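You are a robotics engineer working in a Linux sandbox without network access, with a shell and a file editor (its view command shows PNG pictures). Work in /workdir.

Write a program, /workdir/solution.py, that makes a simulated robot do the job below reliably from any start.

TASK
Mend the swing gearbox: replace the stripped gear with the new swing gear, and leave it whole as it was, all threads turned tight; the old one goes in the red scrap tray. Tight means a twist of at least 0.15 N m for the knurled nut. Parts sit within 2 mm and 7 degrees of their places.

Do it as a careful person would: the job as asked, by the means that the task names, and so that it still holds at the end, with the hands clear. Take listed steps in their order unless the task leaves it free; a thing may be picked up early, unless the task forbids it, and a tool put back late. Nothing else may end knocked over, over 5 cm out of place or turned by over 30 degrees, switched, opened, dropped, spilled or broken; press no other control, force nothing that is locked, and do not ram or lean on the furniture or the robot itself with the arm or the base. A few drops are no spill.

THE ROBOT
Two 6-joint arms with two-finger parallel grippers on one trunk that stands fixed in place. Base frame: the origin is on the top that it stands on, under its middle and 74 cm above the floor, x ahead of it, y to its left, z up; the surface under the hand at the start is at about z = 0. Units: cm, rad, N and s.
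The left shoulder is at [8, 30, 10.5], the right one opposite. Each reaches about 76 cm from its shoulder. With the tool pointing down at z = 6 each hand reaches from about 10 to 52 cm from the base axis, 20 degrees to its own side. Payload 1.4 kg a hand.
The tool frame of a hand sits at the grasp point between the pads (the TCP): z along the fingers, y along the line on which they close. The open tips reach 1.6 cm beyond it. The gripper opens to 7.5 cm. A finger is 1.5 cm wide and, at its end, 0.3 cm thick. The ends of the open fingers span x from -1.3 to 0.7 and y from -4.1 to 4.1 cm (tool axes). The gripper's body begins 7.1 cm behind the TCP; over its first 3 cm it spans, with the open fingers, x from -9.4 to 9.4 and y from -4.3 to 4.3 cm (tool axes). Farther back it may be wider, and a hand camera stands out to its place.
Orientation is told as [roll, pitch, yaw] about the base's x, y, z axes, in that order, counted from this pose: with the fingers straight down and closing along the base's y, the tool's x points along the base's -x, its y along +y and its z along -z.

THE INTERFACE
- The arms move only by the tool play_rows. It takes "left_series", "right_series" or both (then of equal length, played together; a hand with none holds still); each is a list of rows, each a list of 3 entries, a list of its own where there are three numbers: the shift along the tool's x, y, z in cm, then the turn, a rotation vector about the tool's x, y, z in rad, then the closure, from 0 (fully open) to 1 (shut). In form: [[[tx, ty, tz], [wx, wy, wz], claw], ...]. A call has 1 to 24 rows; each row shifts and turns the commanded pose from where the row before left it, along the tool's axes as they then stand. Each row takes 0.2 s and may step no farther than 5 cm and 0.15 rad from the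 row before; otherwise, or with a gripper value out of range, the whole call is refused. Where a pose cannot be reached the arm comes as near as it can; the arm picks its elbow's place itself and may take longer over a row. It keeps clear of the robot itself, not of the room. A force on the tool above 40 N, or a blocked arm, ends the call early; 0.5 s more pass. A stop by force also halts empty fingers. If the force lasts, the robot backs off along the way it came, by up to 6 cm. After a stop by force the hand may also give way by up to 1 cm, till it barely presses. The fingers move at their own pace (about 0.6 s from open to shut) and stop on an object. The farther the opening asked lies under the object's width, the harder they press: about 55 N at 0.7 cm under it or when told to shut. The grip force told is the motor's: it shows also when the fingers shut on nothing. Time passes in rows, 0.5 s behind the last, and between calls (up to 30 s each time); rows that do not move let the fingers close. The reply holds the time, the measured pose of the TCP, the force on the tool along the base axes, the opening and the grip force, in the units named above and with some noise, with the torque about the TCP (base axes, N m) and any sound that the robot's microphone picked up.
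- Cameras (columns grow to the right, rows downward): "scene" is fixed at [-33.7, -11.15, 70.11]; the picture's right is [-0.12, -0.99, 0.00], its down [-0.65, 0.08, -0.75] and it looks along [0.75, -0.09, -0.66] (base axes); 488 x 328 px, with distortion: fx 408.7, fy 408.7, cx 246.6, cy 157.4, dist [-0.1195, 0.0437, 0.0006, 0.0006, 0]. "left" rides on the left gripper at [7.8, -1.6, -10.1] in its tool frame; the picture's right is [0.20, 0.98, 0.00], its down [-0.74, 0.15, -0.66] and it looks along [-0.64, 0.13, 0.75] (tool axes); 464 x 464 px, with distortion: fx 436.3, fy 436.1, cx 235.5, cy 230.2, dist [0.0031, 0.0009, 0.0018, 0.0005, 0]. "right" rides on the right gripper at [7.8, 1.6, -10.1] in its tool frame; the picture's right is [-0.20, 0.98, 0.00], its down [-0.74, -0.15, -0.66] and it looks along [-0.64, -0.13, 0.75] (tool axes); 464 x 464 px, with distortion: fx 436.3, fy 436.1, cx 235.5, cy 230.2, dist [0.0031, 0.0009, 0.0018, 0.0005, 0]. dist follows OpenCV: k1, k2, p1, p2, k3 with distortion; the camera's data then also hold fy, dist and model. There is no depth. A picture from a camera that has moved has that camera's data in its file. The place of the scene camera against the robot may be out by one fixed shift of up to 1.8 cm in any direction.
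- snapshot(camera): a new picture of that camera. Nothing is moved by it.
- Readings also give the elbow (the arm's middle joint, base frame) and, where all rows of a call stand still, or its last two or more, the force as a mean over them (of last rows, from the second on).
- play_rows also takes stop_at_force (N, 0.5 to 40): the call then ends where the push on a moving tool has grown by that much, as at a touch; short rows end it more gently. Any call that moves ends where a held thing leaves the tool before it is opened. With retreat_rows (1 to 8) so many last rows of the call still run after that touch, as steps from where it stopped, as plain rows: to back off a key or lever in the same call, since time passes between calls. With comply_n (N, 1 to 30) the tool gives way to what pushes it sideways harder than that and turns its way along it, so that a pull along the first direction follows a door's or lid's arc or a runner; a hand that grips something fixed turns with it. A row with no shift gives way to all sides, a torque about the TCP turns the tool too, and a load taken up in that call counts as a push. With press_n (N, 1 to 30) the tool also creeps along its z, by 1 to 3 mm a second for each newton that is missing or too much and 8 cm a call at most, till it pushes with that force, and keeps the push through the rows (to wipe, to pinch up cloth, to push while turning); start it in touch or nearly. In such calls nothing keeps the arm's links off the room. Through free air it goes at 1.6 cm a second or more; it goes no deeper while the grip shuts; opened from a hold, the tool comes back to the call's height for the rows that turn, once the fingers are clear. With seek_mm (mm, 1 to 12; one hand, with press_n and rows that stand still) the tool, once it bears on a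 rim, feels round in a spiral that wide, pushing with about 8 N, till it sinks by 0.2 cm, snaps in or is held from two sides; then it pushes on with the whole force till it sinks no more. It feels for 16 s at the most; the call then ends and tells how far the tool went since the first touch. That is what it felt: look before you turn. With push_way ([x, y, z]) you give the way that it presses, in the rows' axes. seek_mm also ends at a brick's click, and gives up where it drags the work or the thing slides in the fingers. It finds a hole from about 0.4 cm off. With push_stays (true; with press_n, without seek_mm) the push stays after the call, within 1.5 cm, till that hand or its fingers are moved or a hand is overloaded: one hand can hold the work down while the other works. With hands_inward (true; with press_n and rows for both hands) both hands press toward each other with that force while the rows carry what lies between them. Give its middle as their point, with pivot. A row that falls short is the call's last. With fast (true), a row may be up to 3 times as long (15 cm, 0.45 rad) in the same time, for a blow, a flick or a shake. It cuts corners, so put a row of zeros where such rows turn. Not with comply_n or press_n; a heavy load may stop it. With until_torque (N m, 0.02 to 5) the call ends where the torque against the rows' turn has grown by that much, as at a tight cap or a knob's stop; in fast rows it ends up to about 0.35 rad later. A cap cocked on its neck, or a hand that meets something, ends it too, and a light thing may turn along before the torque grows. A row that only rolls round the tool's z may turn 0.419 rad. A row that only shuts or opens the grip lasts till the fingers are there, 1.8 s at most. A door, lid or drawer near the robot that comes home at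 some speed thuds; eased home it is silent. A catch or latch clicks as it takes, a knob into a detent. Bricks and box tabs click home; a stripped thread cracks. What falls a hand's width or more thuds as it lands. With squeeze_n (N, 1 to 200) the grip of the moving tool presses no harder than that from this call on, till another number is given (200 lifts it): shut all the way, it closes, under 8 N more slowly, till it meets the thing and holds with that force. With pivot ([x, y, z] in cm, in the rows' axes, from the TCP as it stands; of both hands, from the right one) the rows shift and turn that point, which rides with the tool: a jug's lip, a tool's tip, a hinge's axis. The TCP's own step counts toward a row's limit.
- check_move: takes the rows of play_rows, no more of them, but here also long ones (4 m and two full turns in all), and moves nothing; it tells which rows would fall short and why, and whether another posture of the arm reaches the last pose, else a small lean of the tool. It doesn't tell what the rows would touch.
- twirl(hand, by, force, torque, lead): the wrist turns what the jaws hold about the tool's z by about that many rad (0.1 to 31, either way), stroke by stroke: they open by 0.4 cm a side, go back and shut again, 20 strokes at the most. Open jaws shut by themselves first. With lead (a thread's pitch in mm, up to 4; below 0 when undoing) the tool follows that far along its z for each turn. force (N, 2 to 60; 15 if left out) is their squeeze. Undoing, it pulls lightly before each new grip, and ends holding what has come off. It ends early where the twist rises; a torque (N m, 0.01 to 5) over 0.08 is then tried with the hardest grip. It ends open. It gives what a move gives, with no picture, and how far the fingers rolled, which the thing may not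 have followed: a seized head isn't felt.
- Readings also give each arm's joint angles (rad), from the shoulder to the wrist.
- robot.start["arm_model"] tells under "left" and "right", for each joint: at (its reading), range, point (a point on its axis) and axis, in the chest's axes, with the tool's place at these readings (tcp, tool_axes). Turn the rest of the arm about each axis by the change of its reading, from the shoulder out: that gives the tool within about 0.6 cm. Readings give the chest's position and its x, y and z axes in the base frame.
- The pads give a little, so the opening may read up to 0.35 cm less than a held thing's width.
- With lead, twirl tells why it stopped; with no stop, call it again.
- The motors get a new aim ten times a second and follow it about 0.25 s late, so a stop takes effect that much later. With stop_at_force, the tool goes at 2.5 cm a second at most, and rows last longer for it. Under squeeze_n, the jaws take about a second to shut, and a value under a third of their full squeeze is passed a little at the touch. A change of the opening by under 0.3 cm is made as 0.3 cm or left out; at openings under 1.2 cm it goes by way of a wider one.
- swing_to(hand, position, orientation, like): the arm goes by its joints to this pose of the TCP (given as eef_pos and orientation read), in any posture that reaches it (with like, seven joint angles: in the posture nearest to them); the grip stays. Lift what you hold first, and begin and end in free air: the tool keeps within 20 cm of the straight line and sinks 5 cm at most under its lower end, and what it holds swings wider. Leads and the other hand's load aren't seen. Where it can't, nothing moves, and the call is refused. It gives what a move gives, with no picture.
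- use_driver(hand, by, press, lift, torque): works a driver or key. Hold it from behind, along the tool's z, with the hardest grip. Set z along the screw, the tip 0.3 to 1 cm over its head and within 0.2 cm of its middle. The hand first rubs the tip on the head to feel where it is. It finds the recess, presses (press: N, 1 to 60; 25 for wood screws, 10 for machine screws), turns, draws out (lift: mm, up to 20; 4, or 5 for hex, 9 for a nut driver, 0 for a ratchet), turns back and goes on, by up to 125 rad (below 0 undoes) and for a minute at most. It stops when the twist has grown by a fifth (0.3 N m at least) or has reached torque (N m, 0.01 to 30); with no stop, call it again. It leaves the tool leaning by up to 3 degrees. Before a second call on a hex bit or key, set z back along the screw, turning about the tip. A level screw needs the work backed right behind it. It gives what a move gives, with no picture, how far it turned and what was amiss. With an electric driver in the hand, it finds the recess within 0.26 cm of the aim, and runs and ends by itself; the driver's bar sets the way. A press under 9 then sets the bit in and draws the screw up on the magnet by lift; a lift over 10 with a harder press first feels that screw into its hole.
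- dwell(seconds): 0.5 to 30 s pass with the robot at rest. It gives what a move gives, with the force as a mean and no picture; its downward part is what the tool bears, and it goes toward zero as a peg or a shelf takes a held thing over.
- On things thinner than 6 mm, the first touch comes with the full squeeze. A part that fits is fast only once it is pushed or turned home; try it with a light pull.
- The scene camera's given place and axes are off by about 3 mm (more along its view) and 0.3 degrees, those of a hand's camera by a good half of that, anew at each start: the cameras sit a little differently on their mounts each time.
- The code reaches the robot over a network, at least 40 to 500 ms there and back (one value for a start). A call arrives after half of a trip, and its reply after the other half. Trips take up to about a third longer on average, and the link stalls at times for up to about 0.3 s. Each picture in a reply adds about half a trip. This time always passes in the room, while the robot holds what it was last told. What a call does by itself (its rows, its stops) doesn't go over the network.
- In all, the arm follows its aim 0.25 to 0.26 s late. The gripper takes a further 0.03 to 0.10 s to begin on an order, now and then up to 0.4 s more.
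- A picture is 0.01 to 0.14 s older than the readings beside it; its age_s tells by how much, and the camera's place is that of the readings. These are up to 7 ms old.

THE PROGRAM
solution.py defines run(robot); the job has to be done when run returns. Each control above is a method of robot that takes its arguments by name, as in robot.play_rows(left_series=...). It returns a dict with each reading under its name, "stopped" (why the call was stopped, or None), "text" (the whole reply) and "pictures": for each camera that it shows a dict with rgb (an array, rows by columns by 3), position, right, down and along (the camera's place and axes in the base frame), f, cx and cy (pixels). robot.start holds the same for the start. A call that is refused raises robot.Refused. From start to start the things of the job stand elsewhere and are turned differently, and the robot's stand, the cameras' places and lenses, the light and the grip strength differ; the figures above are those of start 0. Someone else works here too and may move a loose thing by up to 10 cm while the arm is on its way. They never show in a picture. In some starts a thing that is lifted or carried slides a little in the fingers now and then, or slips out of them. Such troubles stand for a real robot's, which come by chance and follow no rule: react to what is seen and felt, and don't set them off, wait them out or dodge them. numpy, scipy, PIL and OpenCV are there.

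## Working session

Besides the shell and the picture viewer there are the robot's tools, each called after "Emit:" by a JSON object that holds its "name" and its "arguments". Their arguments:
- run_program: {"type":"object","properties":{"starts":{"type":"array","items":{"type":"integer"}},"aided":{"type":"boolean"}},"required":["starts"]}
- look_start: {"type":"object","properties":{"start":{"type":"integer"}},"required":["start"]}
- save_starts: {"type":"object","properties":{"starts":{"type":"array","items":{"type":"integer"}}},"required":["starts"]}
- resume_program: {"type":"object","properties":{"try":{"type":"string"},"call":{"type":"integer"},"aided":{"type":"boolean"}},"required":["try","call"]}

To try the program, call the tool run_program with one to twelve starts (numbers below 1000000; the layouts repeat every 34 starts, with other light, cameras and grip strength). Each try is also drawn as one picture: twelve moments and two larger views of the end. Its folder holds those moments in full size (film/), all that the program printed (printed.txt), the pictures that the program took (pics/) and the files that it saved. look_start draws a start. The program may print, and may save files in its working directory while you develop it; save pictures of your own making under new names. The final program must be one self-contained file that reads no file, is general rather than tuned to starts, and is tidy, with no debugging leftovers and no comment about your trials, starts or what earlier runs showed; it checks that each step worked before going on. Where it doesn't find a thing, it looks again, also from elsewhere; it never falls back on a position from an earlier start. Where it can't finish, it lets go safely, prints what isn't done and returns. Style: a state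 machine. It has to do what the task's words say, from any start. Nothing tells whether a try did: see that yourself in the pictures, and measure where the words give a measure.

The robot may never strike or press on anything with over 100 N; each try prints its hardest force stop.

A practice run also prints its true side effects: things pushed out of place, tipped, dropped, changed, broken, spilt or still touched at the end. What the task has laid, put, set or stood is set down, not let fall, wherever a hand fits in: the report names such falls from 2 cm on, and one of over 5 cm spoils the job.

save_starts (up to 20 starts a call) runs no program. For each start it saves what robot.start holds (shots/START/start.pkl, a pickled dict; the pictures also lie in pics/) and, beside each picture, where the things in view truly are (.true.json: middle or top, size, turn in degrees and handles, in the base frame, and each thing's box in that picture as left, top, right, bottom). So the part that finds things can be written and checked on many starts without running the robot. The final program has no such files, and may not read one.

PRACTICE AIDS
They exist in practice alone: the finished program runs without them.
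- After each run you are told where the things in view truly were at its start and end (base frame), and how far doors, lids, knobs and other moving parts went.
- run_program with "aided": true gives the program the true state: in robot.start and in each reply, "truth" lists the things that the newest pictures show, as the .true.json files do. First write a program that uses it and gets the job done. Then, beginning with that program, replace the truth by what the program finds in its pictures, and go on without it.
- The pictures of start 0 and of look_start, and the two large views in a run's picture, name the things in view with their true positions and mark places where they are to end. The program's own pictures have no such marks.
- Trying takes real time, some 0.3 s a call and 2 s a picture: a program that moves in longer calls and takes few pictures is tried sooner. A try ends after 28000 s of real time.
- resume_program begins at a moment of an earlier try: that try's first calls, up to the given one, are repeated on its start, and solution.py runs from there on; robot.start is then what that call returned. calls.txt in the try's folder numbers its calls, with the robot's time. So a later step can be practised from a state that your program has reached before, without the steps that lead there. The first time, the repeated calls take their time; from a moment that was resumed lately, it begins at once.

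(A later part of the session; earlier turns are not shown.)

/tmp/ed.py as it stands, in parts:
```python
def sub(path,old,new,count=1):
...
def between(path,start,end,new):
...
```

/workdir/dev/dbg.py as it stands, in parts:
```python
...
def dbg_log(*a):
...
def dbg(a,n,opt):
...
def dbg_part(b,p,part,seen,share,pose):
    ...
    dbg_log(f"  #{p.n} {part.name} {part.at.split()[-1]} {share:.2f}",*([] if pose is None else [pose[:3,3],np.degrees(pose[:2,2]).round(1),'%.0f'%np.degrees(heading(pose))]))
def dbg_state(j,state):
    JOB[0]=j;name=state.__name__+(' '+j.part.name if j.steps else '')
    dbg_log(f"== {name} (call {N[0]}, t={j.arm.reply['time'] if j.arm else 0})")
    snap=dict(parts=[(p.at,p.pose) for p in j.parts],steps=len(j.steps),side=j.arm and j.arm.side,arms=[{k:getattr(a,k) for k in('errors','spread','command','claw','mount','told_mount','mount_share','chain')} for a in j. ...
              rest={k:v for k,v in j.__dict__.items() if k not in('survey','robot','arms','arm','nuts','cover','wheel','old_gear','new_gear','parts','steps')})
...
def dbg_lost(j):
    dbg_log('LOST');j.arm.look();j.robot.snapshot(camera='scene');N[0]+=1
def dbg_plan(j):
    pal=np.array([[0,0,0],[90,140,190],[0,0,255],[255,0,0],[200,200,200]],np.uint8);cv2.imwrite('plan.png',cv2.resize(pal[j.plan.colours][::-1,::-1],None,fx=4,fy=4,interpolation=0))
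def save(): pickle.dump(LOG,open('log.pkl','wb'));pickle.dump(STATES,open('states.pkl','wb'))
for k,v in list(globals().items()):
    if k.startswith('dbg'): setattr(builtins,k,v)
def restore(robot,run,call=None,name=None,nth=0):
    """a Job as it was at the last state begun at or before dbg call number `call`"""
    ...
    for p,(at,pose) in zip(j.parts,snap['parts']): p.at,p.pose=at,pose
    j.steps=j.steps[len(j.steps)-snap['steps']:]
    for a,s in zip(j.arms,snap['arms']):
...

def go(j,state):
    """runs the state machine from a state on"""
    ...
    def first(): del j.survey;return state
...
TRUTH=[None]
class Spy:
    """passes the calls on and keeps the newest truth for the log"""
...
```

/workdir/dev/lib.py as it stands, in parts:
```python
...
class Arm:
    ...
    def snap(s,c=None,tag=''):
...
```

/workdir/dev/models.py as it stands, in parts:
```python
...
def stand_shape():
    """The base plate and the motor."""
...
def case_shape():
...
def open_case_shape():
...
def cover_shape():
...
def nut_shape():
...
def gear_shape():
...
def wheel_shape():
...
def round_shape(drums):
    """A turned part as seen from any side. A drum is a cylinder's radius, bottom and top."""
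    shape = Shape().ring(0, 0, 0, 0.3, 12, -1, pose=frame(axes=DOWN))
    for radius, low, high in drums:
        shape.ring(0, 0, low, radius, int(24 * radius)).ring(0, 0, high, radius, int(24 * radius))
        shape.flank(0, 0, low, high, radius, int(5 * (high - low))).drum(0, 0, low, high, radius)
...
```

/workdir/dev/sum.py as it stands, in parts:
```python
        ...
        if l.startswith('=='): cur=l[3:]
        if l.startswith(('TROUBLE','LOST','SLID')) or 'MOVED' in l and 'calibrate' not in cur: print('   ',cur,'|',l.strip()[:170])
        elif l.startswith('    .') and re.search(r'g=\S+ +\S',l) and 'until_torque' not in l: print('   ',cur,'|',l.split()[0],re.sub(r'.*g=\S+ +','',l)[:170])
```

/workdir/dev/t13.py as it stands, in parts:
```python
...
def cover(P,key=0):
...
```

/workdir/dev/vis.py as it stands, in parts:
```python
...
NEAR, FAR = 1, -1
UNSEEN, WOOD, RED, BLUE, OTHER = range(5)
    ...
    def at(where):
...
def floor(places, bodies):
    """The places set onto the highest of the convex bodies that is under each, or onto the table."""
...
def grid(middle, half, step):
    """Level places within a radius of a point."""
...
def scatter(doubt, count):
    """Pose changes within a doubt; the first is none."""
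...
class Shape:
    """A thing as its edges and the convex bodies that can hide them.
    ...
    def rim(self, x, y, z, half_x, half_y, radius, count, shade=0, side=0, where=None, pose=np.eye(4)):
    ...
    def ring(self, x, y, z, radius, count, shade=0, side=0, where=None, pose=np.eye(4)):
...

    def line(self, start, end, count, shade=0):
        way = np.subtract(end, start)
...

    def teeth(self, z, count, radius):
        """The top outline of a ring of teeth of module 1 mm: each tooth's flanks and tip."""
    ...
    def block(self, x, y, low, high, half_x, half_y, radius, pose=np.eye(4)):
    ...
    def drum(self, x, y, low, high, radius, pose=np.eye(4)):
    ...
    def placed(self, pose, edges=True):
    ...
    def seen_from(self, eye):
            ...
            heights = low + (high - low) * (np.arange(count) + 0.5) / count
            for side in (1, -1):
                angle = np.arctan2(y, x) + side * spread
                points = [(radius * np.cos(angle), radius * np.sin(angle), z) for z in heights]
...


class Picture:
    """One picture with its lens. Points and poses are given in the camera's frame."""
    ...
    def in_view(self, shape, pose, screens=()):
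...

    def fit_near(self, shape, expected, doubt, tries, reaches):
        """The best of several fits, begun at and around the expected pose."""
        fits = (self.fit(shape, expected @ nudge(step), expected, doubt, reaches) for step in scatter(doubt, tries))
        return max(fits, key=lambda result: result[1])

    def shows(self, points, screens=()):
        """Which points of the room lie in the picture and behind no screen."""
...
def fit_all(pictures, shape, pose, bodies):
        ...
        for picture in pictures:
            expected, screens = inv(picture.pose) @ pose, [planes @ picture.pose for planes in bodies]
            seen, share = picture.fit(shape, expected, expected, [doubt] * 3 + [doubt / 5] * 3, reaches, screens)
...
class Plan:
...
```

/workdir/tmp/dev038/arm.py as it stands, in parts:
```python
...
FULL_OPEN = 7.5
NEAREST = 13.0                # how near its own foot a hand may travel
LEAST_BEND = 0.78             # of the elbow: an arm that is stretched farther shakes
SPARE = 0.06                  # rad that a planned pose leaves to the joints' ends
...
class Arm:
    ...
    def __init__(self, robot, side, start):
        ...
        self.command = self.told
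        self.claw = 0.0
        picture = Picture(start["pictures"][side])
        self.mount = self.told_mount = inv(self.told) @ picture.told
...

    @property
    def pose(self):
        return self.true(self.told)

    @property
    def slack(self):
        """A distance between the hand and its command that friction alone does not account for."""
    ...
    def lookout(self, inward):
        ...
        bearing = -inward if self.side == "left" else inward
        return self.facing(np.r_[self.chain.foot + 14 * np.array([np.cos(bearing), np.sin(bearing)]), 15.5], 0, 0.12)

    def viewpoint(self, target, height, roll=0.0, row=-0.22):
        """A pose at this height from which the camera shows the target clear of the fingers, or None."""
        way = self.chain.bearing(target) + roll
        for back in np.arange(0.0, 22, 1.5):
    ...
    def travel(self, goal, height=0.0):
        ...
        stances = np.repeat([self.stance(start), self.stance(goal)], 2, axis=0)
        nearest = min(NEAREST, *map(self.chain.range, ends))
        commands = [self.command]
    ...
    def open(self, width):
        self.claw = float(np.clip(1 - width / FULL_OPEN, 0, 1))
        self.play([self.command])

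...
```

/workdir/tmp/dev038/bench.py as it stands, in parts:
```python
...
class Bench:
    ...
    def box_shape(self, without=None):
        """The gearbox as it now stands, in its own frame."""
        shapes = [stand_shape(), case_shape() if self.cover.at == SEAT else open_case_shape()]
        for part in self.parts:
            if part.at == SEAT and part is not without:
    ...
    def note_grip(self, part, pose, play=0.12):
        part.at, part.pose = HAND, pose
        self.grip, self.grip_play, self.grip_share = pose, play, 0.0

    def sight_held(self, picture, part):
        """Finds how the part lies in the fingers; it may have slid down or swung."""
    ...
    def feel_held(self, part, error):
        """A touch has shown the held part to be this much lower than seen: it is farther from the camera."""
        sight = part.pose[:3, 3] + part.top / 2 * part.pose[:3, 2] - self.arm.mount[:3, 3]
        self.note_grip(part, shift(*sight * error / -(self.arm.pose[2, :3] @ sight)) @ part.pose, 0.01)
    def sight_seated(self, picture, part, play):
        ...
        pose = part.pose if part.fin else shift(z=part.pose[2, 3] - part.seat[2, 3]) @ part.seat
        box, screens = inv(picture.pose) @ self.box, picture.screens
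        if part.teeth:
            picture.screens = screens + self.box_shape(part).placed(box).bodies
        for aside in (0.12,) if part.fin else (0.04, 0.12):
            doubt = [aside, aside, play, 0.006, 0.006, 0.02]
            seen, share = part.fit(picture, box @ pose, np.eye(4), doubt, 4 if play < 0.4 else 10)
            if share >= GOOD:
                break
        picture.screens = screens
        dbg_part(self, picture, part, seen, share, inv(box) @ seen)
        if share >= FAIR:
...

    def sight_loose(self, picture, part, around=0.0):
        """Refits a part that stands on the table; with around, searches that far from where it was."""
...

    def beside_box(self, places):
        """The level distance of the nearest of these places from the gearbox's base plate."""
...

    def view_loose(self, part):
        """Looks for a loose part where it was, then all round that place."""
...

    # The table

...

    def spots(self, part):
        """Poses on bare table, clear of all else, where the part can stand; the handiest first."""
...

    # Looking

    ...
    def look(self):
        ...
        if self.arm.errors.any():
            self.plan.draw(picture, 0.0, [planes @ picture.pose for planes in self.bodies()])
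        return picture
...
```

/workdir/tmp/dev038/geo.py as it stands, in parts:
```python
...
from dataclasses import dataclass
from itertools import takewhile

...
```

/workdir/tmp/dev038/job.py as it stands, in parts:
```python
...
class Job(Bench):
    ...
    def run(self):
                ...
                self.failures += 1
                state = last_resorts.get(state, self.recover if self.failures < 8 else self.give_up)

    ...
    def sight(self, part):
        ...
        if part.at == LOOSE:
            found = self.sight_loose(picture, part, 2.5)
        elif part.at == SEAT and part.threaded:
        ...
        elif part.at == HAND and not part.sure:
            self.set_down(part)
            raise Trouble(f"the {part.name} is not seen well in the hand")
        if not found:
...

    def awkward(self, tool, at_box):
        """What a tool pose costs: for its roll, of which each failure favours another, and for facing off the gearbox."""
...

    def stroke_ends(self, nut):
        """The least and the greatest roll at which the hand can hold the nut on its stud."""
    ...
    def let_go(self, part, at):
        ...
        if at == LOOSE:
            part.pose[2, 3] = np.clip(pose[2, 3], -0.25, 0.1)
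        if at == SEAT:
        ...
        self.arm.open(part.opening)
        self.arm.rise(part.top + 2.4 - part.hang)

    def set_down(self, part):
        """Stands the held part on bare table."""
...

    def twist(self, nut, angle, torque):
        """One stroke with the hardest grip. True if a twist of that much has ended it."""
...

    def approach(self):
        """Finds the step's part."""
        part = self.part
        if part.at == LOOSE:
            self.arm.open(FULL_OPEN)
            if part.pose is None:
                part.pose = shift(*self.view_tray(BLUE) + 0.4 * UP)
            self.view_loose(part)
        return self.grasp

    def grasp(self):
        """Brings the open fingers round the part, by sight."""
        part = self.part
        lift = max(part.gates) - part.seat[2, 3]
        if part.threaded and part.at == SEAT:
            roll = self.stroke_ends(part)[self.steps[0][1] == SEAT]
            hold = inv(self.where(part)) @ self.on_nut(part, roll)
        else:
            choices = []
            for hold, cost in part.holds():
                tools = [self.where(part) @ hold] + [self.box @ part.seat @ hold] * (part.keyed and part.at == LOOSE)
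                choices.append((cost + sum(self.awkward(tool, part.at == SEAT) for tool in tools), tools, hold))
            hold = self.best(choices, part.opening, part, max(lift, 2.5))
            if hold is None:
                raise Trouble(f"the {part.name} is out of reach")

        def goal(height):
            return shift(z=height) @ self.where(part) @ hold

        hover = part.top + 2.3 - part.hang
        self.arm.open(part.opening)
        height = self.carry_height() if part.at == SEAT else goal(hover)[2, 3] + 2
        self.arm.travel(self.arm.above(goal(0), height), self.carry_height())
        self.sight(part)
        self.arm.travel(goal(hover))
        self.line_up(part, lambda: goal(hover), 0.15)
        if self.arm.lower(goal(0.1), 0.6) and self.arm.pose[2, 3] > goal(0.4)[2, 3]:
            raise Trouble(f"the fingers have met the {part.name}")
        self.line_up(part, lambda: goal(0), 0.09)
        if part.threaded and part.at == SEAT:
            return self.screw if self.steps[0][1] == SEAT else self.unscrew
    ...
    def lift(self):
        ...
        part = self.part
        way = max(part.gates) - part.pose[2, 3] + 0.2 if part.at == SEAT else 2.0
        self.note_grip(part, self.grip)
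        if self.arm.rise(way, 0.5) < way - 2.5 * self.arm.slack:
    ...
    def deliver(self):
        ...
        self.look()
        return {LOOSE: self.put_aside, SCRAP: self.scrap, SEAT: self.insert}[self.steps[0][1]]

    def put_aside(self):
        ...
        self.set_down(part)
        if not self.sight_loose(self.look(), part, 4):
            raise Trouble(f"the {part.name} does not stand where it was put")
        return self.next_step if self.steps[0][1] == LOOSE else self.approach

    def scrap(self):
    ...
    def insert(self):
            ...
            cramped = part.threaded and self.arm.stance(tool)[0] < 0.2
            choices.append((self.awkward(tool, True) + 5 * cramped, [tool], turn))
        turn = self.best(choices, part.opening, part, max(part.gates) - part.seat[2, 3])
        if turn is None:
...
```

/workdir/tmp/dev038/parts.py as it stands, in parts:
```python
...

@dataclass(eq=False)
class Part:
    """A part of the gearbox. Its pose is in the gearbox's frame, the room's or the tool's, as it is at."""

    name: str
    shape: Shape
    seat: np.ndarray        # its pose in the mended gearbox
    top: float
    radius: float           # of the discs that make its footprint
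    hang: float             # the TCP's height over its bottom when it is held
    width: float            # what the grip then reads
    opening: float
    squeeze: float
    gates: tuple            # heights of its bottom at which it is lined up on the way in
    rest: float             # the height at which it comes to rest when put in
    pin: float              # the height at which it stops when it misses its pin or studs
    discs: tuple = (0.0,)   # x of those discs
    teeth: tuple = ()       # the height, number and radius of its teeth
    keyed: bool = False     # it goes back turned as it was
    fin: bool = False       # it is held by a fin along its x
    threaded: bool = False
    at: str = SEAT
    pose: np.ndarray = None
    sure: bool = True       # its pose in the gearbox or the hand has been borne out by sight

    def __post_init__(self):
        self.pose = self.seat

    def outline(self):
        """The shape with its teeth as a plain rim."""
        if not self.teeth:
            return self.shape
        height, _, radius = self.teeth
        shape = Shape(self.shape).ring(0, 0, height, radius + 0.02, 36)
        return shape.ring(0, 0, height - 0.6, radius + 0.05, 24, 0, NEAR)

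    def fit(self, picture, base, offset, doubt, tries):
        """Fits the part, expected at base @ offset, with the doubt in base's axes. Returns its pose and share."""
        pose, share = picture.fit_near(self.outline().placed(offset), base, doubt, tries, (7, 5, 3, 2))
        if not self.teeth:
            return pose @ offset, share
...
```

View /workdir/tmp/a.png

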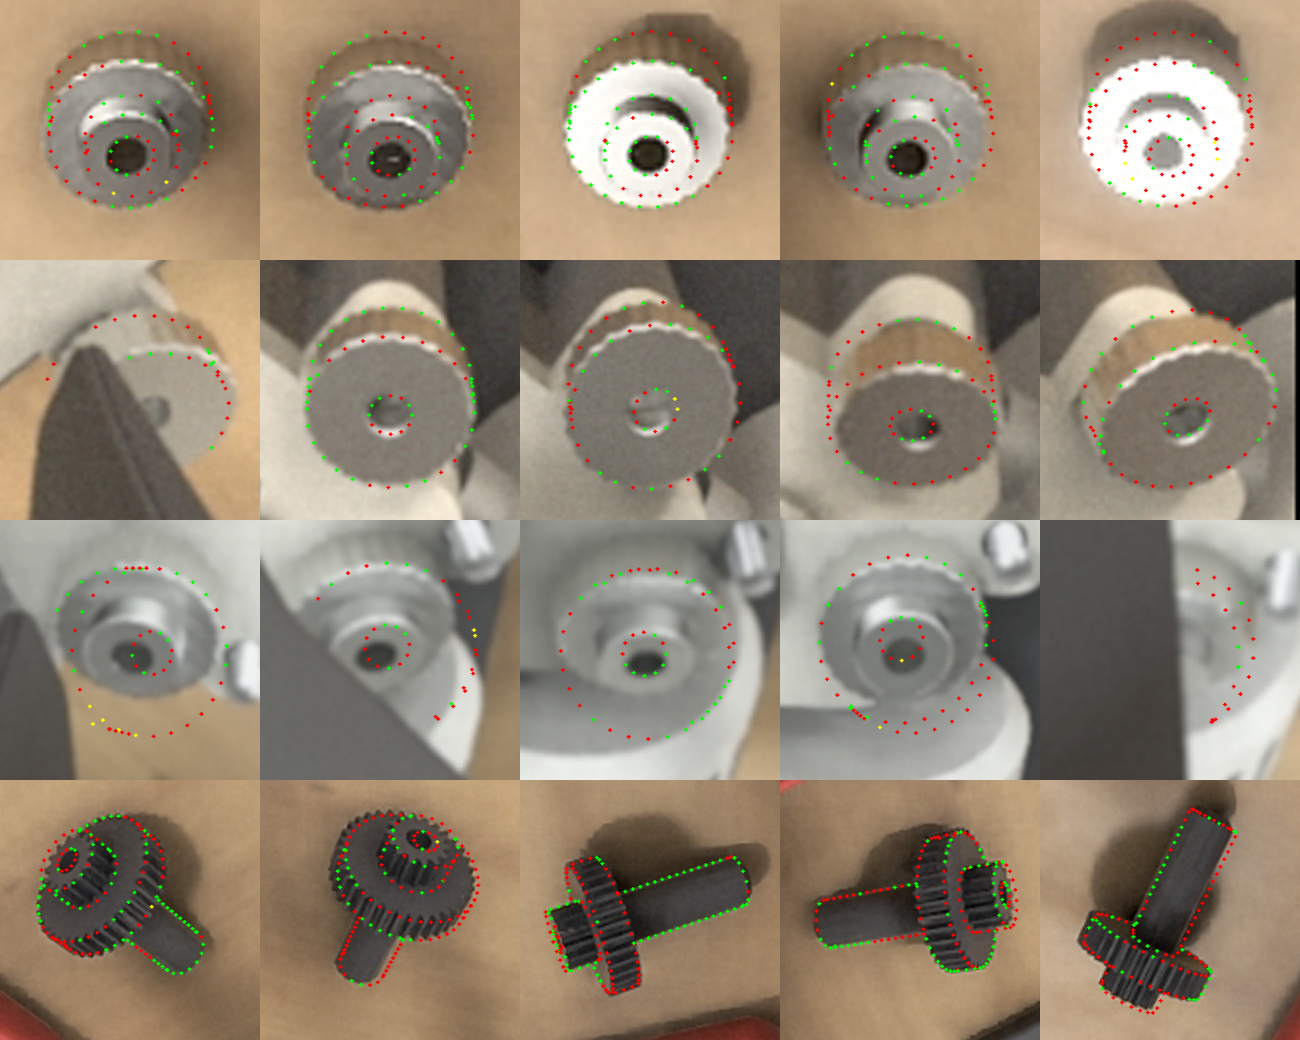

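```bash
cd /workdir && python3 - <<'E'
import sys;sys.path.insert(0,'dev')
from ed import *
# ---- vis
sub('vis.py','''    def fit_near(self, shape, expected, doubt, tries, reaches):
        """The best of several fits, begun at and around the expected pose."""
        fits = (self.fit(shape, expected @ nudge(step), expected, doubt, reaches) for step in scatter(doubt, tries))
        return max(fits, key=lambda result: result[1])
''','''    def fit_near(self, shape, expected, doubt, tries, reaches, screens=()):
        """The best of several fits, begun at and around the expected pose."""
        starts = [expected @ nudge(step) for step in scatter(doubt, tries)]
        return max((self.fit(shape, start, expected, doubt, reaches, screens) for start in starts),
                   key=lambda result: result[1])

    def facing(self, bodies):
        """Bodies of the room in the camera's frame."""
        return [planes @ self.pose for planes in bodies]
''')
sub('vis.py',"inv(picture.pose) @ pose, [planes @ picture.pose for planes in bodies]","inv(picture.pose) @ pose, picture.facing(bodies)")
# ---- models
sub('models.py','''    shape = Shape().ring(0, 0, 0, 0.3, 12, -1, pose=frame(axes=DOWN))
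''','''    shape = Shape().ring(0, 0, 0, 0.3, 12, -1, pose=frame(axes=DOWN))
    shape.ring(0, 0, max(high for _, _, high in drums), 0.3, 12)
''')
sub('models.py','''    for side in (1, -1):
        shape.block(side * 4.45''','''    shape.block(0, 0, 0, 2.95, 4.3, 2.5, 0.01)
    for side in (1, -1):
        shape.block(side * 4.45''')
# ---- parts
between('parts.py','@dataclass(eq=False)',None,'''@dataclass(eq=False)
class Part:
    """A part of the gearbox. Its pose is in the gearbox's frame, the room's or the tool's, as it is at."""

    name: str
    shape: Shape            # as it shows from above
    drums: tuple            # radius, bottom and top of its cylinders; askew, it is held across the first
    tilts: tuple            # at which it can lie, in degrees
    seat: np.ndarray        # its pose in the mended gearbox
    top: float
    radius: float           # of the discs that make its footprint
    hang: float             # the TCP's height over its bottom when it is held upright
    widths: tuple           # what the grip reads when it is held upright, and askew
    play: float             # how much wider the fingers open round it
    squeeze: float
    gates: tuple            # heights of its bottom at which it is lined up on the way in
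    rest: float             # the height at which it comes to rest when put in
    pin: float              # the height at which it stops when it misses its pin or studs
    discs: tuple = (0.0,)   # x of those discs
    teeth: tuple = ()       # the height, number and radius of its teeth
    keyed: bool = False     # it goes back turned as it was
    fin: bool = False       # it is held by a fin along its x
    threaded: bool = False
    at: str = SEAT
    pose: np.ndarray = None
    sure: bool = True       # its pose has been borne out by sight
    askew: bool = False     # it has fallen on its side or its head

    def __post_init__(self):
        self.pose = self.seat
        self.solid = self.shape if self.fin else round_shape(self.drums)   # as it shows from any side

    @property
    def width(self):
        return self.widths[self.askew]

    @property
    def opening(self):
        return self.width + self.play

    def middle(self, pose):
        return apply(pose, self.top / 2 * UP)

    def span(self, pose):
        """The heights of its lowest and its highest point at a pose."""
        heights = [pose[2, 3] + end * pose[2, 2] + side * radius * norm(pose[:2, 2])
                   for radius, *ends in self.drums for end in ends for side in (1, -1)]
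        return min(heights), max(heights)

    def rests(self):
        """For each way in which it can lie, its poses with the middle over the origin."""
        for angle in np.radians(self.tilts):
            pose = frame(axes=rot((0, angle, 0))) @ shift(z=-self.top / 2)
            count = 48 if self.fin else max(1, round(np.sin(angle) * (4 + 8 * max(self.top, self.radius))))
            yield [spin(2 * np.pi * k / count) @ shift(z=-self.span(pose)[0]) @ pose for k in range(count)]

    def outline(self):
        """The shape with its teeth as a plain rim."""
        if self.askew or not self.teeth:
            return self.solid if self.askew else self.shape
        height, _, radius = self.teeth
        shape = Shape(self.shape).ring(0, 0, height, radius + 0.02, 36)
        return shape.ring(0, 0, height - 0.6, radius + 0.05, 24, 0, NEAR)

    def fit(self, picture, base, offset, doubt, tries, screens=()):
        """Fits the part, expected at base @ offset, with the doubt in base's axes. Returns its pose and share."""
        pose, share = picture.fit_near(self.outline().placed(offset), base, doubt, tries, (7, 5, 3, 2), screens)
        if self.askew or not self.teeth:
            return pose @ offset, share
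        fine, results = Shape(self.shape).teeth(*self.teeth), []
        for start in (pose, base):
            for phase in np.arange(-2, 2) * np.pi / 2 / self.teeth[1]:
                turned = offset @ spin(phase)
                fitted, share = picture.fit(fine.placed(turned), start, base, doubt, (4, 3, 2, 2), screens)
                results.append((fitted @ turned, share))
        return max(results, key=lambda result: result[1])

    def holds(self):
        """The tool's poses, in the part's frame, at which it can be gripped, each with what it costs."""
        turns = (0, np.pi) if self.fin else np.arange(24) * np.pi / 12
        if self.askew:   # the fingers close level and lean as far as they can toward its top
            for turn, lean, depth in product(turns, np.arange(-3.1, 3.15, 0.1), (0.5, 0.25, 0.0)):
                hold = spin(turn) @ frame(np.mean(self.drums[0][1:]) * UP, rot((0, -lean, 0)) @ DOWN)
                rise = (self.pose @ hold)[2]
                if abs(rise[1]) < 0.14 and rise[2] < -0.68:
                    yield hold @ shift(z=depth - 1.5), 12 * abs(lean) - 8 * depth
        else:
            for turn, lean in product(turns, (0.0, 0.12, -0.12, 0.24, -0.24, 0.34, 0.44, 0.52, 0.6, 0.68)):
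                place = shift(1.5) @ spin(turn) @ shift(-0.3) if self.fin else spin(turn)
                yield place @ frame(self.hang * UP, rot((0, -lean, 0)) @ DOWN), 12 * abs(lean)


def make_nut(name, x):
    return Part(name, nut_shape(), ((1.13, 0.53, 1.4), (0.63, 0, 0.53)), (0, 46, 90, 180), shift(x, 0, 6.3),
                top=1.4, radius=1.2, hang=2.15, widths=(2.15, 2.15), play=0.95, squeeze=25,
                gates=(7.6,), rest=6.75, pin=7.19, threaded=True)


def make_gear(name, radius):
    return Part(name, gear_shape(), ((2.2, 0, 0.6), (0.7, 0.6, 2.2)), (0, 135, 180), shift(1.6, 0, 3),
                top=2.2, radius=2.3, hang=2.45, widths=(1.3, 4.45), play=1.0, squeeze=35,
                gates=(5.9, 4.9), rest=3.0, pin=4.57, teeth=(0.6, 44, radius))


def make_wheel():
    return Part("worm wheel", wheel_shape(), ((0.66, 1.6, 5.1), (1.72, 0.9, 1.6), (0.82, 0, 0.9)), (0, 44, 107),
                shift(-1.4, 0, 3), top=5.2, radius=1.8, hang=5.2, widths=(1.2, 1.2), play=1.5, squeeze=40,
                gates=(5.8, 4.9), rest=3.0, pin=4.57, teeth=(1.6, 34, 1.68), keyed=True)


def make_cover():
    return Part("cover", cover_shape(), ((3.2, 0, 2.1),), (0,), shift(0, 0, 5.4),
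                top=2.1, radius=3.2, hang=2.62, widths=(0.32, 0.32), play=1.7, squeeze=45,
                gates=(8.6, 7.5), rest=5.4, pin=7.19, discs=(-3.5, 0.0, 3.5), keyed=True, fin=True)
''')
sub('geo.py','from itertools import takewhile','from itertools import product, takewhile')
# ---- arm
sub('arm.py','''NEAREST = 13.0                # how near its own foot a hand may travel
''','''NEAREST = 13.0                # how near its own foot an empty hand may travel
''')
sub('arm.py','''        self.claw = 0.0
        picture = Picture(start''','''        self.claw, self.nearest = 0.0, NEAREST
        picture = Picture(start''')
sub('arm.py','''        return self.facing(np.r_[self.chain.foot + 14 * np.array([np.cos(bearing), np.sin(bearing)]), 15.5], 0, 0.12)''',
'''        place = self.chain.foot + (self.nearest + 1) * np.array([np.cos(bearing), np.sin(bearing)])
        return self.facing(np.r_[place, 15.5], 0, 0.12)''')
between('arm.py','        way = self.chain.bearing(target) + roll','    def line(self','''        way, view = self.chain.bearing(target) + roll, None
        for back in np.arange(0.0, 22, 1.5):
            place = np.r_[target[:2] - back * np.array([np.cos(way), np.sin(way)]), height]
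            pose = self.reachable(place, wrap(way - self.chain.bearing(place)))
            if pose is not None and self.chain.range(place) > self.nearest - 2:
                view, seen = pose, apply(inv(pose @ self.mount), target)
                if seen[1] > row * seen[2]:
                    break
        return view

''')
sub('arm.py',"nearest = min(NEAREST, *map","nearest = min(self.nearest, *map")
sub('arm.py','''        self.claw = float(np.clip(1 - width / FULL_OPEN, 0, 1))
''','''        self.claw, self.nearest = float(np.clip(1 - width / FULL_OPEN, 0, 1)), NEAREST
''')
# ---- bench
sub('bench.py','''        shapes = [stand_shape(), case_shape() if self.cover.at == SEAT else open_case_shape()]
''','''        covered = self.cover.at == SEAT or self.cover.at == LOOSE and self.beside_box(self.cover.pose[:3, 3]) < 2
        shapes = [stand_shape(), case_shape() if covered else open_case_shape()]
''')
sub('bench.py','''        self.grip, self.grip_play, self.grip_share = pose, play, 0.0
''','''        self.grip, self.grip_play, self.grip_share = pose, play, 0.0
        self.arm.nearest = NEAREST + 3.5 * part.fin
''')
sub('bench.py','''        sight = part.pose[:3, 3] + part.top / 2 * part.pose[:3, 2] - self.arm.mount[:3, 3]''','''        sight = part.middle(part.pose) - self.arm.mount[:3, 3]''')
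sub('bench.py','''        box, screens = inv(picture.pose) @ self.box, picture.screens
        if part.teeth:
            picture.screens = screens + self.box_shape(part).placed(box).bodies
''','''        box = inv(picture.pose) @ self.box
        screens = self.box_shape(part).placed(box).bodies if part.teeth else ()
''')
sub('bench.py','''4 if play < 0.4 else 10)
            if share >= GOOD:
                break
        picture.screens = screens
''','''4 if play < 0.4 else 10, screens)
            if share >= GOOD:
                break
''')
between('bench.py','    def sight_loose(self','    def beside_box(','''    def sight_loose(self, picture, part, around):
        """Refits a loose part; if it is not there, seeks it within a radius, lying as it did."""
        def fit(pose):
            sway = 0.05 if part.askew else 0.012
            doubt = [0.3, 0.3, 0.08 if part.threaded else 0.3, sway, sway, 0.05 if part.fin or part.askew else 0.02]
            base = shift(*pose[:3, 3]) @ spin(heading(pose))
            seen, share = part.fit(picture, inv(picture.pose) @ base, inv(base) @ pose, doubt, 6, screens)
            share *= min(1.0, len(picture.in_view(part.outline(), seen, screens)[0]) / 45)
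            pose = picture.pose @ seen
            strayed = self.beside_box(pose[:3, 3]) == 0 and self.beside_box(part.pose[:3, 3]) > 1
            return pose, 0.0 if strayed or self.taken(pose, part) else share

        screens = picture.facing(self.bodies(part))
        pose, share = fit(part.pose)
        step = 0.4 if part.fin else 0.25
        places = grid(part.pose[:3, 3], around, step)
        places = places[picture.shows(places + part.top / 2 * UP)]
        if share < GOOD and len(places) > 1:
            turns = next(part.rests()) if part.fin else [frame(axes=part.pose[:3, :3])]
            fits = [fit(pose) for pose in picture.scan(part.outline(), places, turns, step, 5)]
            pose, share = max([(pose, share)] + fits, key=lambda result: result[1])
        dbg_part(self, picture, part, inv(picture.pose) @ pose, share, pose)
        found = share >= (FAIR if norm(gap(part.pose, pose)[:3]) < 0.5 else GOOD)
        if found:
            part.pose = upright(pose) if pose[2, 2] > 0.995 else pose
        return found

    def find_loose(self, part, middle, around):
        """Looks from all sides for a part that lies anyhow within a radius. Returns its pose or None."""
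        pictures, bodies, step = list(self.views(middle)), self.bodies(part), 0.25 if part.threaded else 0.35
        trays = [Shape().drum(*place[:2], 0, 0.4, 6.5) for place in self.trays.values()]
        places = floor(grid(middle, around, step), bodies + Shape(*trays).bodies)
        shown = [picture.shows(places + UP, picture.facing(bodies)) for picture in pictures]
        poses = [self.box @ part.seat]
        for turns in part.rests() if pictures else ():
            merits = sum(picture.merits(part.solid, places, turns, step) * mask
                         for picture, mask in zip(pictures, shown))
            poses += peaks(merits, places, turns, step, 4)
        best, most = None, 15.0
        for pose in poses if pictures else ():
            pose, share, count = fit_all(pictures, part.solid, pose, bodies)
            dbg_find(self, pictures, part, pose, share, count)
            if share >= FAIR and (share - 0.3) * count > most and not self.taken(pose, part):
                best, most = pose, (share - 0.3) * count
        return best

    def taken(self, pose, part):
        """Whether another part is known to be at this pose."""
        return any(norm(other.middle(self.where(other)) - part.middle(pose)) < 1.2 for other in self.parts
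                   if other is not part and other.pose is not None)

    def hidden(self, part):
        """Whether other things stand between the hand's camera and a loose part."""
        eye = (self.arm.pose @ self.arm.mount)[:3, 3]
        return hidden(part.middle(part.pose)[None], eye, self.bodies(part), -0.3)[0]

''')
between('bench.py','    def view_loose(self','    # The table','')
between('bench.py','    def spots(self','    # Looking','''    def spots(self, part, rolls):
        """Tool poses that put the held part on bare table, as upright as the hand can lean; the handiest first."""
        lean = np.arctan2(-part.pose[0, 2], -part.pose[2, 2])
        tool = frame(axes=part.pose[:3, :3].T @ rot((0, lean - np.clip(lean, -0.52, 0.75), 0)))
        tool = spin(np.arctan2(tool[0, 1], tool[1, 1])) @ tool
        tool = shift(*-(tool @ part.pose)[:2, 3], -part.span(tool @ part.pose)[0]) @ tool
        cells = Plan.CELLS
        ranges = np.linalg.norm(cells[:, :2] - self.arm.chain.foot, axis=1)
        keep = (ranges > 18) & (ranges < 40) & (self.plan.distances([OTHER], 5).ravel() > 9)
        keep &= (np.linalg.norm(cells, axis=1) > 23) & (cells[:, 0] > 12)
        cells, costs = cells[keep], (np.linalg.norm(cells - self.box[:3, 3], axis=1) + 0.4 * abs(ranges - 25))[keep]
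        for cell, roll in product(cells[np.argsort(costs)], rolls):
            pose = shift(*cell) @ spin(self.arm.chain.bearing(cell) + roll) @ tool
            if self.bare(pose @ part.pose, part):
                yield pose

    def bare(self, pose, part, spare=0.0):
        """Whether the table is bare under and around the part at this pose."""
        discs, around = apply(pose, np.outer(part.discs, (1, 0, 0))), part.radius + spare + 2 * part.askew
        if (self.plan.at(self.plan.bare, discs) < around + 2).any():
            return False
        others = [(apply(other.pose, (x, 0, 0)), other.radius) for other in self.parts for x in other.discs
                  if other.at == LOOSE and other.pose is not None]
        gaps = [np.linalg.norm(discs - place, axis=1).min() - radius for place, radius in others]
        return self.beside_box(discs) > around + 3 and min(gaps, default=np.inf) > around + 4

''')
sub('bench.py',"[planes @ picture.pose for planes in self.bodies()])","picture.facing(self.bodies()))")
# ---- job
sub('job.py',"self.failures < 8","self.failures < 12")
sub('job.py',"found = self.sight_loose(picture, part, 2.5)","found = self.sight_loose(picture, part, 2.5) or self.hidden(part)")
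between('job.py','    def awkward(self','    def stroke_ends','''    def awkward(self, tool):
        """What a tool pose costs: for its roll, of which each failure favours another, and for a poor view."""
        toward = apply(self.box, (-1, 2, 0))[:2] - tool[:2, 3]
        roll = self.arm.stance(tool)[0] - (0.0, 0.0, 0.9, -0.9, 1.5, -1.5)[self.failures % 6]
        return 0.5 * roll ** 2 + 0.1 * float(tool[:2, 0] @ toward) * (self.beside_box(tool[:3, 3]) < 2)

''')
sub('job.py',"self.awkward(tool, True)","self.awkward(tool)")
sub('job.py',"        self.arm.rise(part.top + 2.4 - part.hang)\n","        self.arm.rise(part.span(self.where(part))[1] + 2.6 - self.arm.pose[2, 3])\n")
sub('job.py',"            part.pose[2, 3] = np.clip(pose[2, 3], -0.25, 0.1)","            part.pose[2, 3] = np.clip(part.span(pose)[0], -0.25, 0.1)")
between('job.py','    def set_down(self','    def twist(','''    def set_down(self, part, across=False):
        """Sets the held part on bare table; with across, so that it can be taken again from its other side."""
        for tool in self.spots(part, (1.57, -1.57) if across or part.askew else (0.0, 0.6, -0.6)):
            if self.arm.reaches(tool, 4) and self.room(shift(z=0.5) @ tool, part.opening, part) > 1.5:
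                break
        else:
            self.map_table()
            raise Trouble(f"there is no room for the {part.name}")
        spot = tool @ part.pose
        dbg_log('spot', spot[:3, 3], np.degrees(self.arm.stance(tool)), np.degrees(np.arccos(spot[2, 2])))
        self.arm.travel(shift(z=3.5) @ tool, self.carry_height())
        self.sight_box(self.look(), False)
        if not self.bare(spot, part, -1.0):
            raise Trouble(f"the place for the {part.name} is no longer bare")
        if not part.askew:
            tool = spot @ inv(part.pose)
        self.arm.settle(shift(z=1.0) @ tool, 0.15)
        if not self.arm.lower(shift(z=-1.0) @ tool) or part.span(self.where(part))[0] > 0.6:
            raise Trouble(f"the {part.name} has not met the table")
        self.let_go(part, LOOSE)

''')
between('job.py','    def approach(self','        def goal(height):\n            return shift(z=height) @ self.where','''    def approach(self):
        """Looks whether the step's part is where it should be."""
        part = self.part
        if part.at == LOOSE:
            self.arm.open(FULL_OPEN)
            if part.pose is None:
                part.pose = shift(*self.view_tray(BLUE) + 0.4 * UP)
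            pictures = self.views(part.pose[:3, 3], [0.0]) if part.sure else ()
            if not any(self.sight_loose(picture, part, 16) for picture in pictures):
                return self.search
        return self.grasp

    def search(self):
        """Seeks a part that has fallen or been moved, round about where it last was, and finds how it lies."""
        part = self.part
        last = part.middle(part.pose)
        for middle in [last] + [last + apply(spin(self.failures + k * np.pi / 3), (15, 0, 0)) for k in range(6)]:
            pose = self.find_loose(part, middle * (1, 1, 0) + 2 * UP, 10)
            if pose is not None:
                pose = self.find_loose(part, part.middle(pose), 1.5)
            if pose is not None:
                part.pose = shift(z=max(0.0, -part.span(pose)[0])) @ pose
                part.sure, part.askew = True, bool(pose[2, 2] < 0.85)
                dbg_log('FOUND', part.middle(pose), np.degrees(np.arccos(pose[2, 2])))
                return self.grasp
        self.failures += 3
        raise Trouble(f"the {part.name} is not to be seen")

    def grasp(self):
        """Brings the open fingers round the part, by sight."""
        part = self.part
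        if part.threaded and part.at == SEAT:
            roll = self.stroke_ends(part)[self.steps[0][1] == SEAT]
            hold = inv(self.where(part)) @ self.on_nut(part, roll)
        else:
            choices = []
            for hold, cost in part.holds():
                tools = [self.where(part) @ hold, self.box @ part.seat @ hold]
                choices.append((cost + self.awkward(tools[0]) + 20, tools[:1], hold))
                if part.keyed and part.at == LOOSE and not part.askew:
                    choices.append((cost + sum(map(self.awkward, tools)), tools, hold))
            hold = self.best(choices, part.opening, part, max(part.lift, 2.5))
            if hold is None:
                raise Trouble(f"the {part.name} is out of reach")

''')
sub('job.py','''        hover = part.top + 2.3 - part.hang
        self.arm.open(part.opening)
        height = self.carry_height() if part.at == SEAT else goal(hover)[2, 3] + 2
        self.arm.travel(self.arm.above(goal(0), height), self.carry_height())
        self.sight(part)
''','''        dbg_log('hold', np.degrees(self.arm.stance(goal(0))), goal(0)[:3, 3])
        hover = part.span(self.where(part))[1] + 2.3 - goal(0)[2, 3]
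        height = self.carry_height() if self.beside_box(goal(0)[:3, 3]) == 0 else goal(hover)[2, 3] + 2
        self.arm.travel(self.arm.above(goal(0), height), self.carry_height())
        self.arm.open(part.opening)
        self.sight(part)
''')
sub('job.py',"if part.at == SEAT else 2.0\n","if part.at == SEAT else part.lift\n")
sub('parts.py','''    def middle(self, pose):''','''    @property
    def lift(self):
        """How far it has to rise to be clear of its seat."""
        return max(self.gates) - self.seat[2, 3]

    def middle(self, pose):''')
sub('job.py',"part, max(part.gates) - part.seat[2, 3])","part, part.lift)")
sub('job.py','''        return {LOOSE: self.put_aside, SCRAP: self.scrap, SEAT: self.insert}[self.steps[0][1]]''','''        goal = LOOSE if self.part.askew else self.steps[0][1]
        return {LOOSE: self.put_aside, SCRAP: self.scrap, SEAT: self.insert}[goal]''')
sub('job.py','''        if not self.sight_loose(self.look(), part, 4):
            raise Trouble(f"the {part.name} does not stand where it was put")
        return self.next_step if self.steps[0][1] == LOOSE else self.approach
''','''        part.sure = not part.askew and self.sight_loose(self.look(), part, 4)
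        if not part.sure:
            raise Trouble(f"the {part.name} is yet to be seen standing")
        return self.next_step
''')
sub('job.py','''            self.set_down(part)
            raise Trouble(f"the {part.name} has to be gripped anew")''','''            self.set_down(part, across=True)
            raise Trouble(f"the {part.name} has to be gripped anew")''')
sub('job.py','''            self.arm.open(FULL_OPEN)
            dbg_lost(self)
            part.at, part.pose = LOOSE, shift(*self.where(part)[:2, 3])
        if not self.held:
            self.arm.open(self.part.opening)
''','''            dbg_log('LOST')
            part.at, part.pose, part.sure = LOOSE, shift(*self.where(part)[:2, 3]), False
        if not self.held:
            self.arm.open(max(self.arm.width, self.part.opening))
''')
s=open('dev/dbg.py').read()
s=s.replace("def dbg_state(","""def dbg_find(b,P,part,pose,share,count):
    if share>0.4:
        dbg_log(f"  #{P[0].n}-{P[-1].n} find {part.name} {share:.2f} {count:.0f}",part.middle(pose),'%.0f'%np.degrees(np.arccos(np.clip(pose[2,2],-1,1))),'taken' if b.taken(pose,part) else '')
def dbg_state(""")
s=s.replace("parts=[(p.at,p.pose) for p in j.parts]","parts=[(p.at,p.pose) for p in j.parts],flags=[(p.sure,p.askew) for p in j.parts]")
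s=s.replace("    j.steps=j.steps[len","    for p,f in zip(j.parts,snap.get('flags',[])): p.sure,p.askew=f\n    j.steps=j.steps[len")
open('dev/dbg.py','w').write(s)
E
python3 dev/build.py && python3 dev/build.py dev && python3 dev/fake.py 12 | tail -3
```

```text
1783 lines
6 linesok
```

```bash
cd /workdir && python3 - <<'E'
import sys;sys.path.insert(0,'dev')
from ed import *
sub('bench.py',"            base = shift(*pose[:3, 3]) @ spin(heading(pose))\n","            base = upright(pose)\n")
sub('bench.py',"def hidden(self, part)","def masked(self, part)")
sub('job.py',"self.hidden(part)","self.masked(part)")
E
cat > dev/drop.py <<'E'
"""practice only: lets the held part fall in chosen steps (steps counted by how many are left)"""
import dbg,job,json
from job import *
def install(when,seed,lean=0.4,far=6):
    rng=np.random.default_rng(seed);plain=Job.deliver;done=set();search=Job.search
    def deliver(j):
        n=len(j.steps);a=j.arm
        if n not in when or n in done: return plain(j)
        done.add(n);j.look();r,l,s=a.stance(a.pose)
        place=np.r_[a.pose[:2,3]+apply(spin(rng.uniform(0,7)),(rng.uniform(0,far),0,0))[:2],j.carry_height()]
        a.travel(a.reachable(place,0.7*r,l+rng.uniform(0,lean),s),j.carry_height())
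        a.open(j.part.opening+1.5);a.open(0.0);dbg_log('DROP',j.part.name,a.pose[:3,3])
        raise Trouble('practice drop')
    def search_(j):
        try: return search(j)
        finally:
            key=j.part.name.split()[-1] if 'gear' not in j.part.name else j.part.name.split()[0]
            dbg_log('TRUE',*[(t['centre'],t['tilt']) for t in dbg.TRUTH[0] or [] if key in t['name']])
    search_.__name__='search';Job.deliver=deliver;Job.search=search_
E
cat > solution.py <<'E'
import sys;sys.path.insert(0,'/workdir/dev')
import dbg,job,drop
from job import *
def run(robot):
    j,_=dbg.restore(dbg.Spy(robot),'038_start162',None,'approach new gear')
    drop.install({1,2,3},1,0.6)
    j.steps=[(j.nuts[0],LOOSE),(j.wheel,LOOSE),(j.nuts[1],LOOSE)]
    dbg.go(j,j.approach)
E
python3 - <<'E'
s=open('/workdir/dev/sum.py').read()
s=s.replace("('TROUBLE','LOST','SLID')","('TROUBLE','SLID','FOUND','TRUE','DROP')")
open('/workdir/dev/sum.py','w').write(s)
E
```

```text
(no output)
```

Emit:
{"name": "resume_program", "arguments": {"try": "038_start162", "call": 379, "aided": true}}

```text
start 162: the program ran to its end; ended at 1834 s after 714 calls; force stops 0; side effects: none; picture: runs/040_start162/film.png
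truly, at the start (base frame, cm): swing gear case middle [31.7, -14.7, 3.8], turned -28.0 degrees; new swing gear middle [20.3, 3.7, 1.5], turned -72.0 degrees; worm wheel middle [29.2, -16.6, 5.6], turned -28.0 degrees; gearbox cover middle [30.4, -17.2, 6.5], turned -28.0 degrees; knurled nut middle [25.5, -14.6, 7.0], turned -28.0 degrees; knurled nut middle [35.4, -19.9, 7.0], turned -28.0 degrees; scrap top [54.0, -25.7, 0.4], turned -37.0 degrees; red scrap tray middle [54.0, -25.7, 1.2], turned -37.0 degrees; gearbox leaflet middle [56.4, 5.7, 13.3], turned -34.0 degrees; blue spares tray middle [20.3, 3.7, 0.6], turned -72.0 degrees
truly, at the end (base frame, cm): swing gear case middle [31.7, -14.8, 3.8], turned -28.0 degrees; new swing gear middle [20.3, 3.7, 1.5], turned -72.0 degrees; worm wheel middle [41.9, -24.6, 2.6], turned -170.0 degrees; gearbox cover middle [30.6, -37.8, 1.1], turned -16.0 degrees; stripped gear middle [54.5, -24.7, 1.5], turned -72.0 degrees; scrap top [54.0, -25.7, 0.4], turned -37.0 degrees; blue spares tray middle [20.3, 3.7, 0.6], turned -72.0 degrees; red scrap tray middle [54.0, -25.7, 1.2], turned -37.0 degrees
deliver: practice drop
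/workdir/dev/job.py:139: RuntimeWarning: invalid value encountered in arccos
  dbg_log('spot', spot[:3, 3], np.degrees(self.arm.stance(tool)), np.degrees(np.arccos(spot[2, 2])))
deliver: practice drop
put_aside: the worm wheel is yet to be seen standing
put_aside: the worm wheel is yet to be seen standing
put_aside: the worm wheel is yet to be seen standing
deliver: practice drop
put_aside: the second nut is yet to be seen standing
put_aside: the second nut is yet to be seen standing
put_aside: the second nut is yet to be seen standing
The first nut is not seen right down in its place.
The second nut is not seen right down in its place.
The cover is not seen right down in its place.
The gearbox is mended.
```

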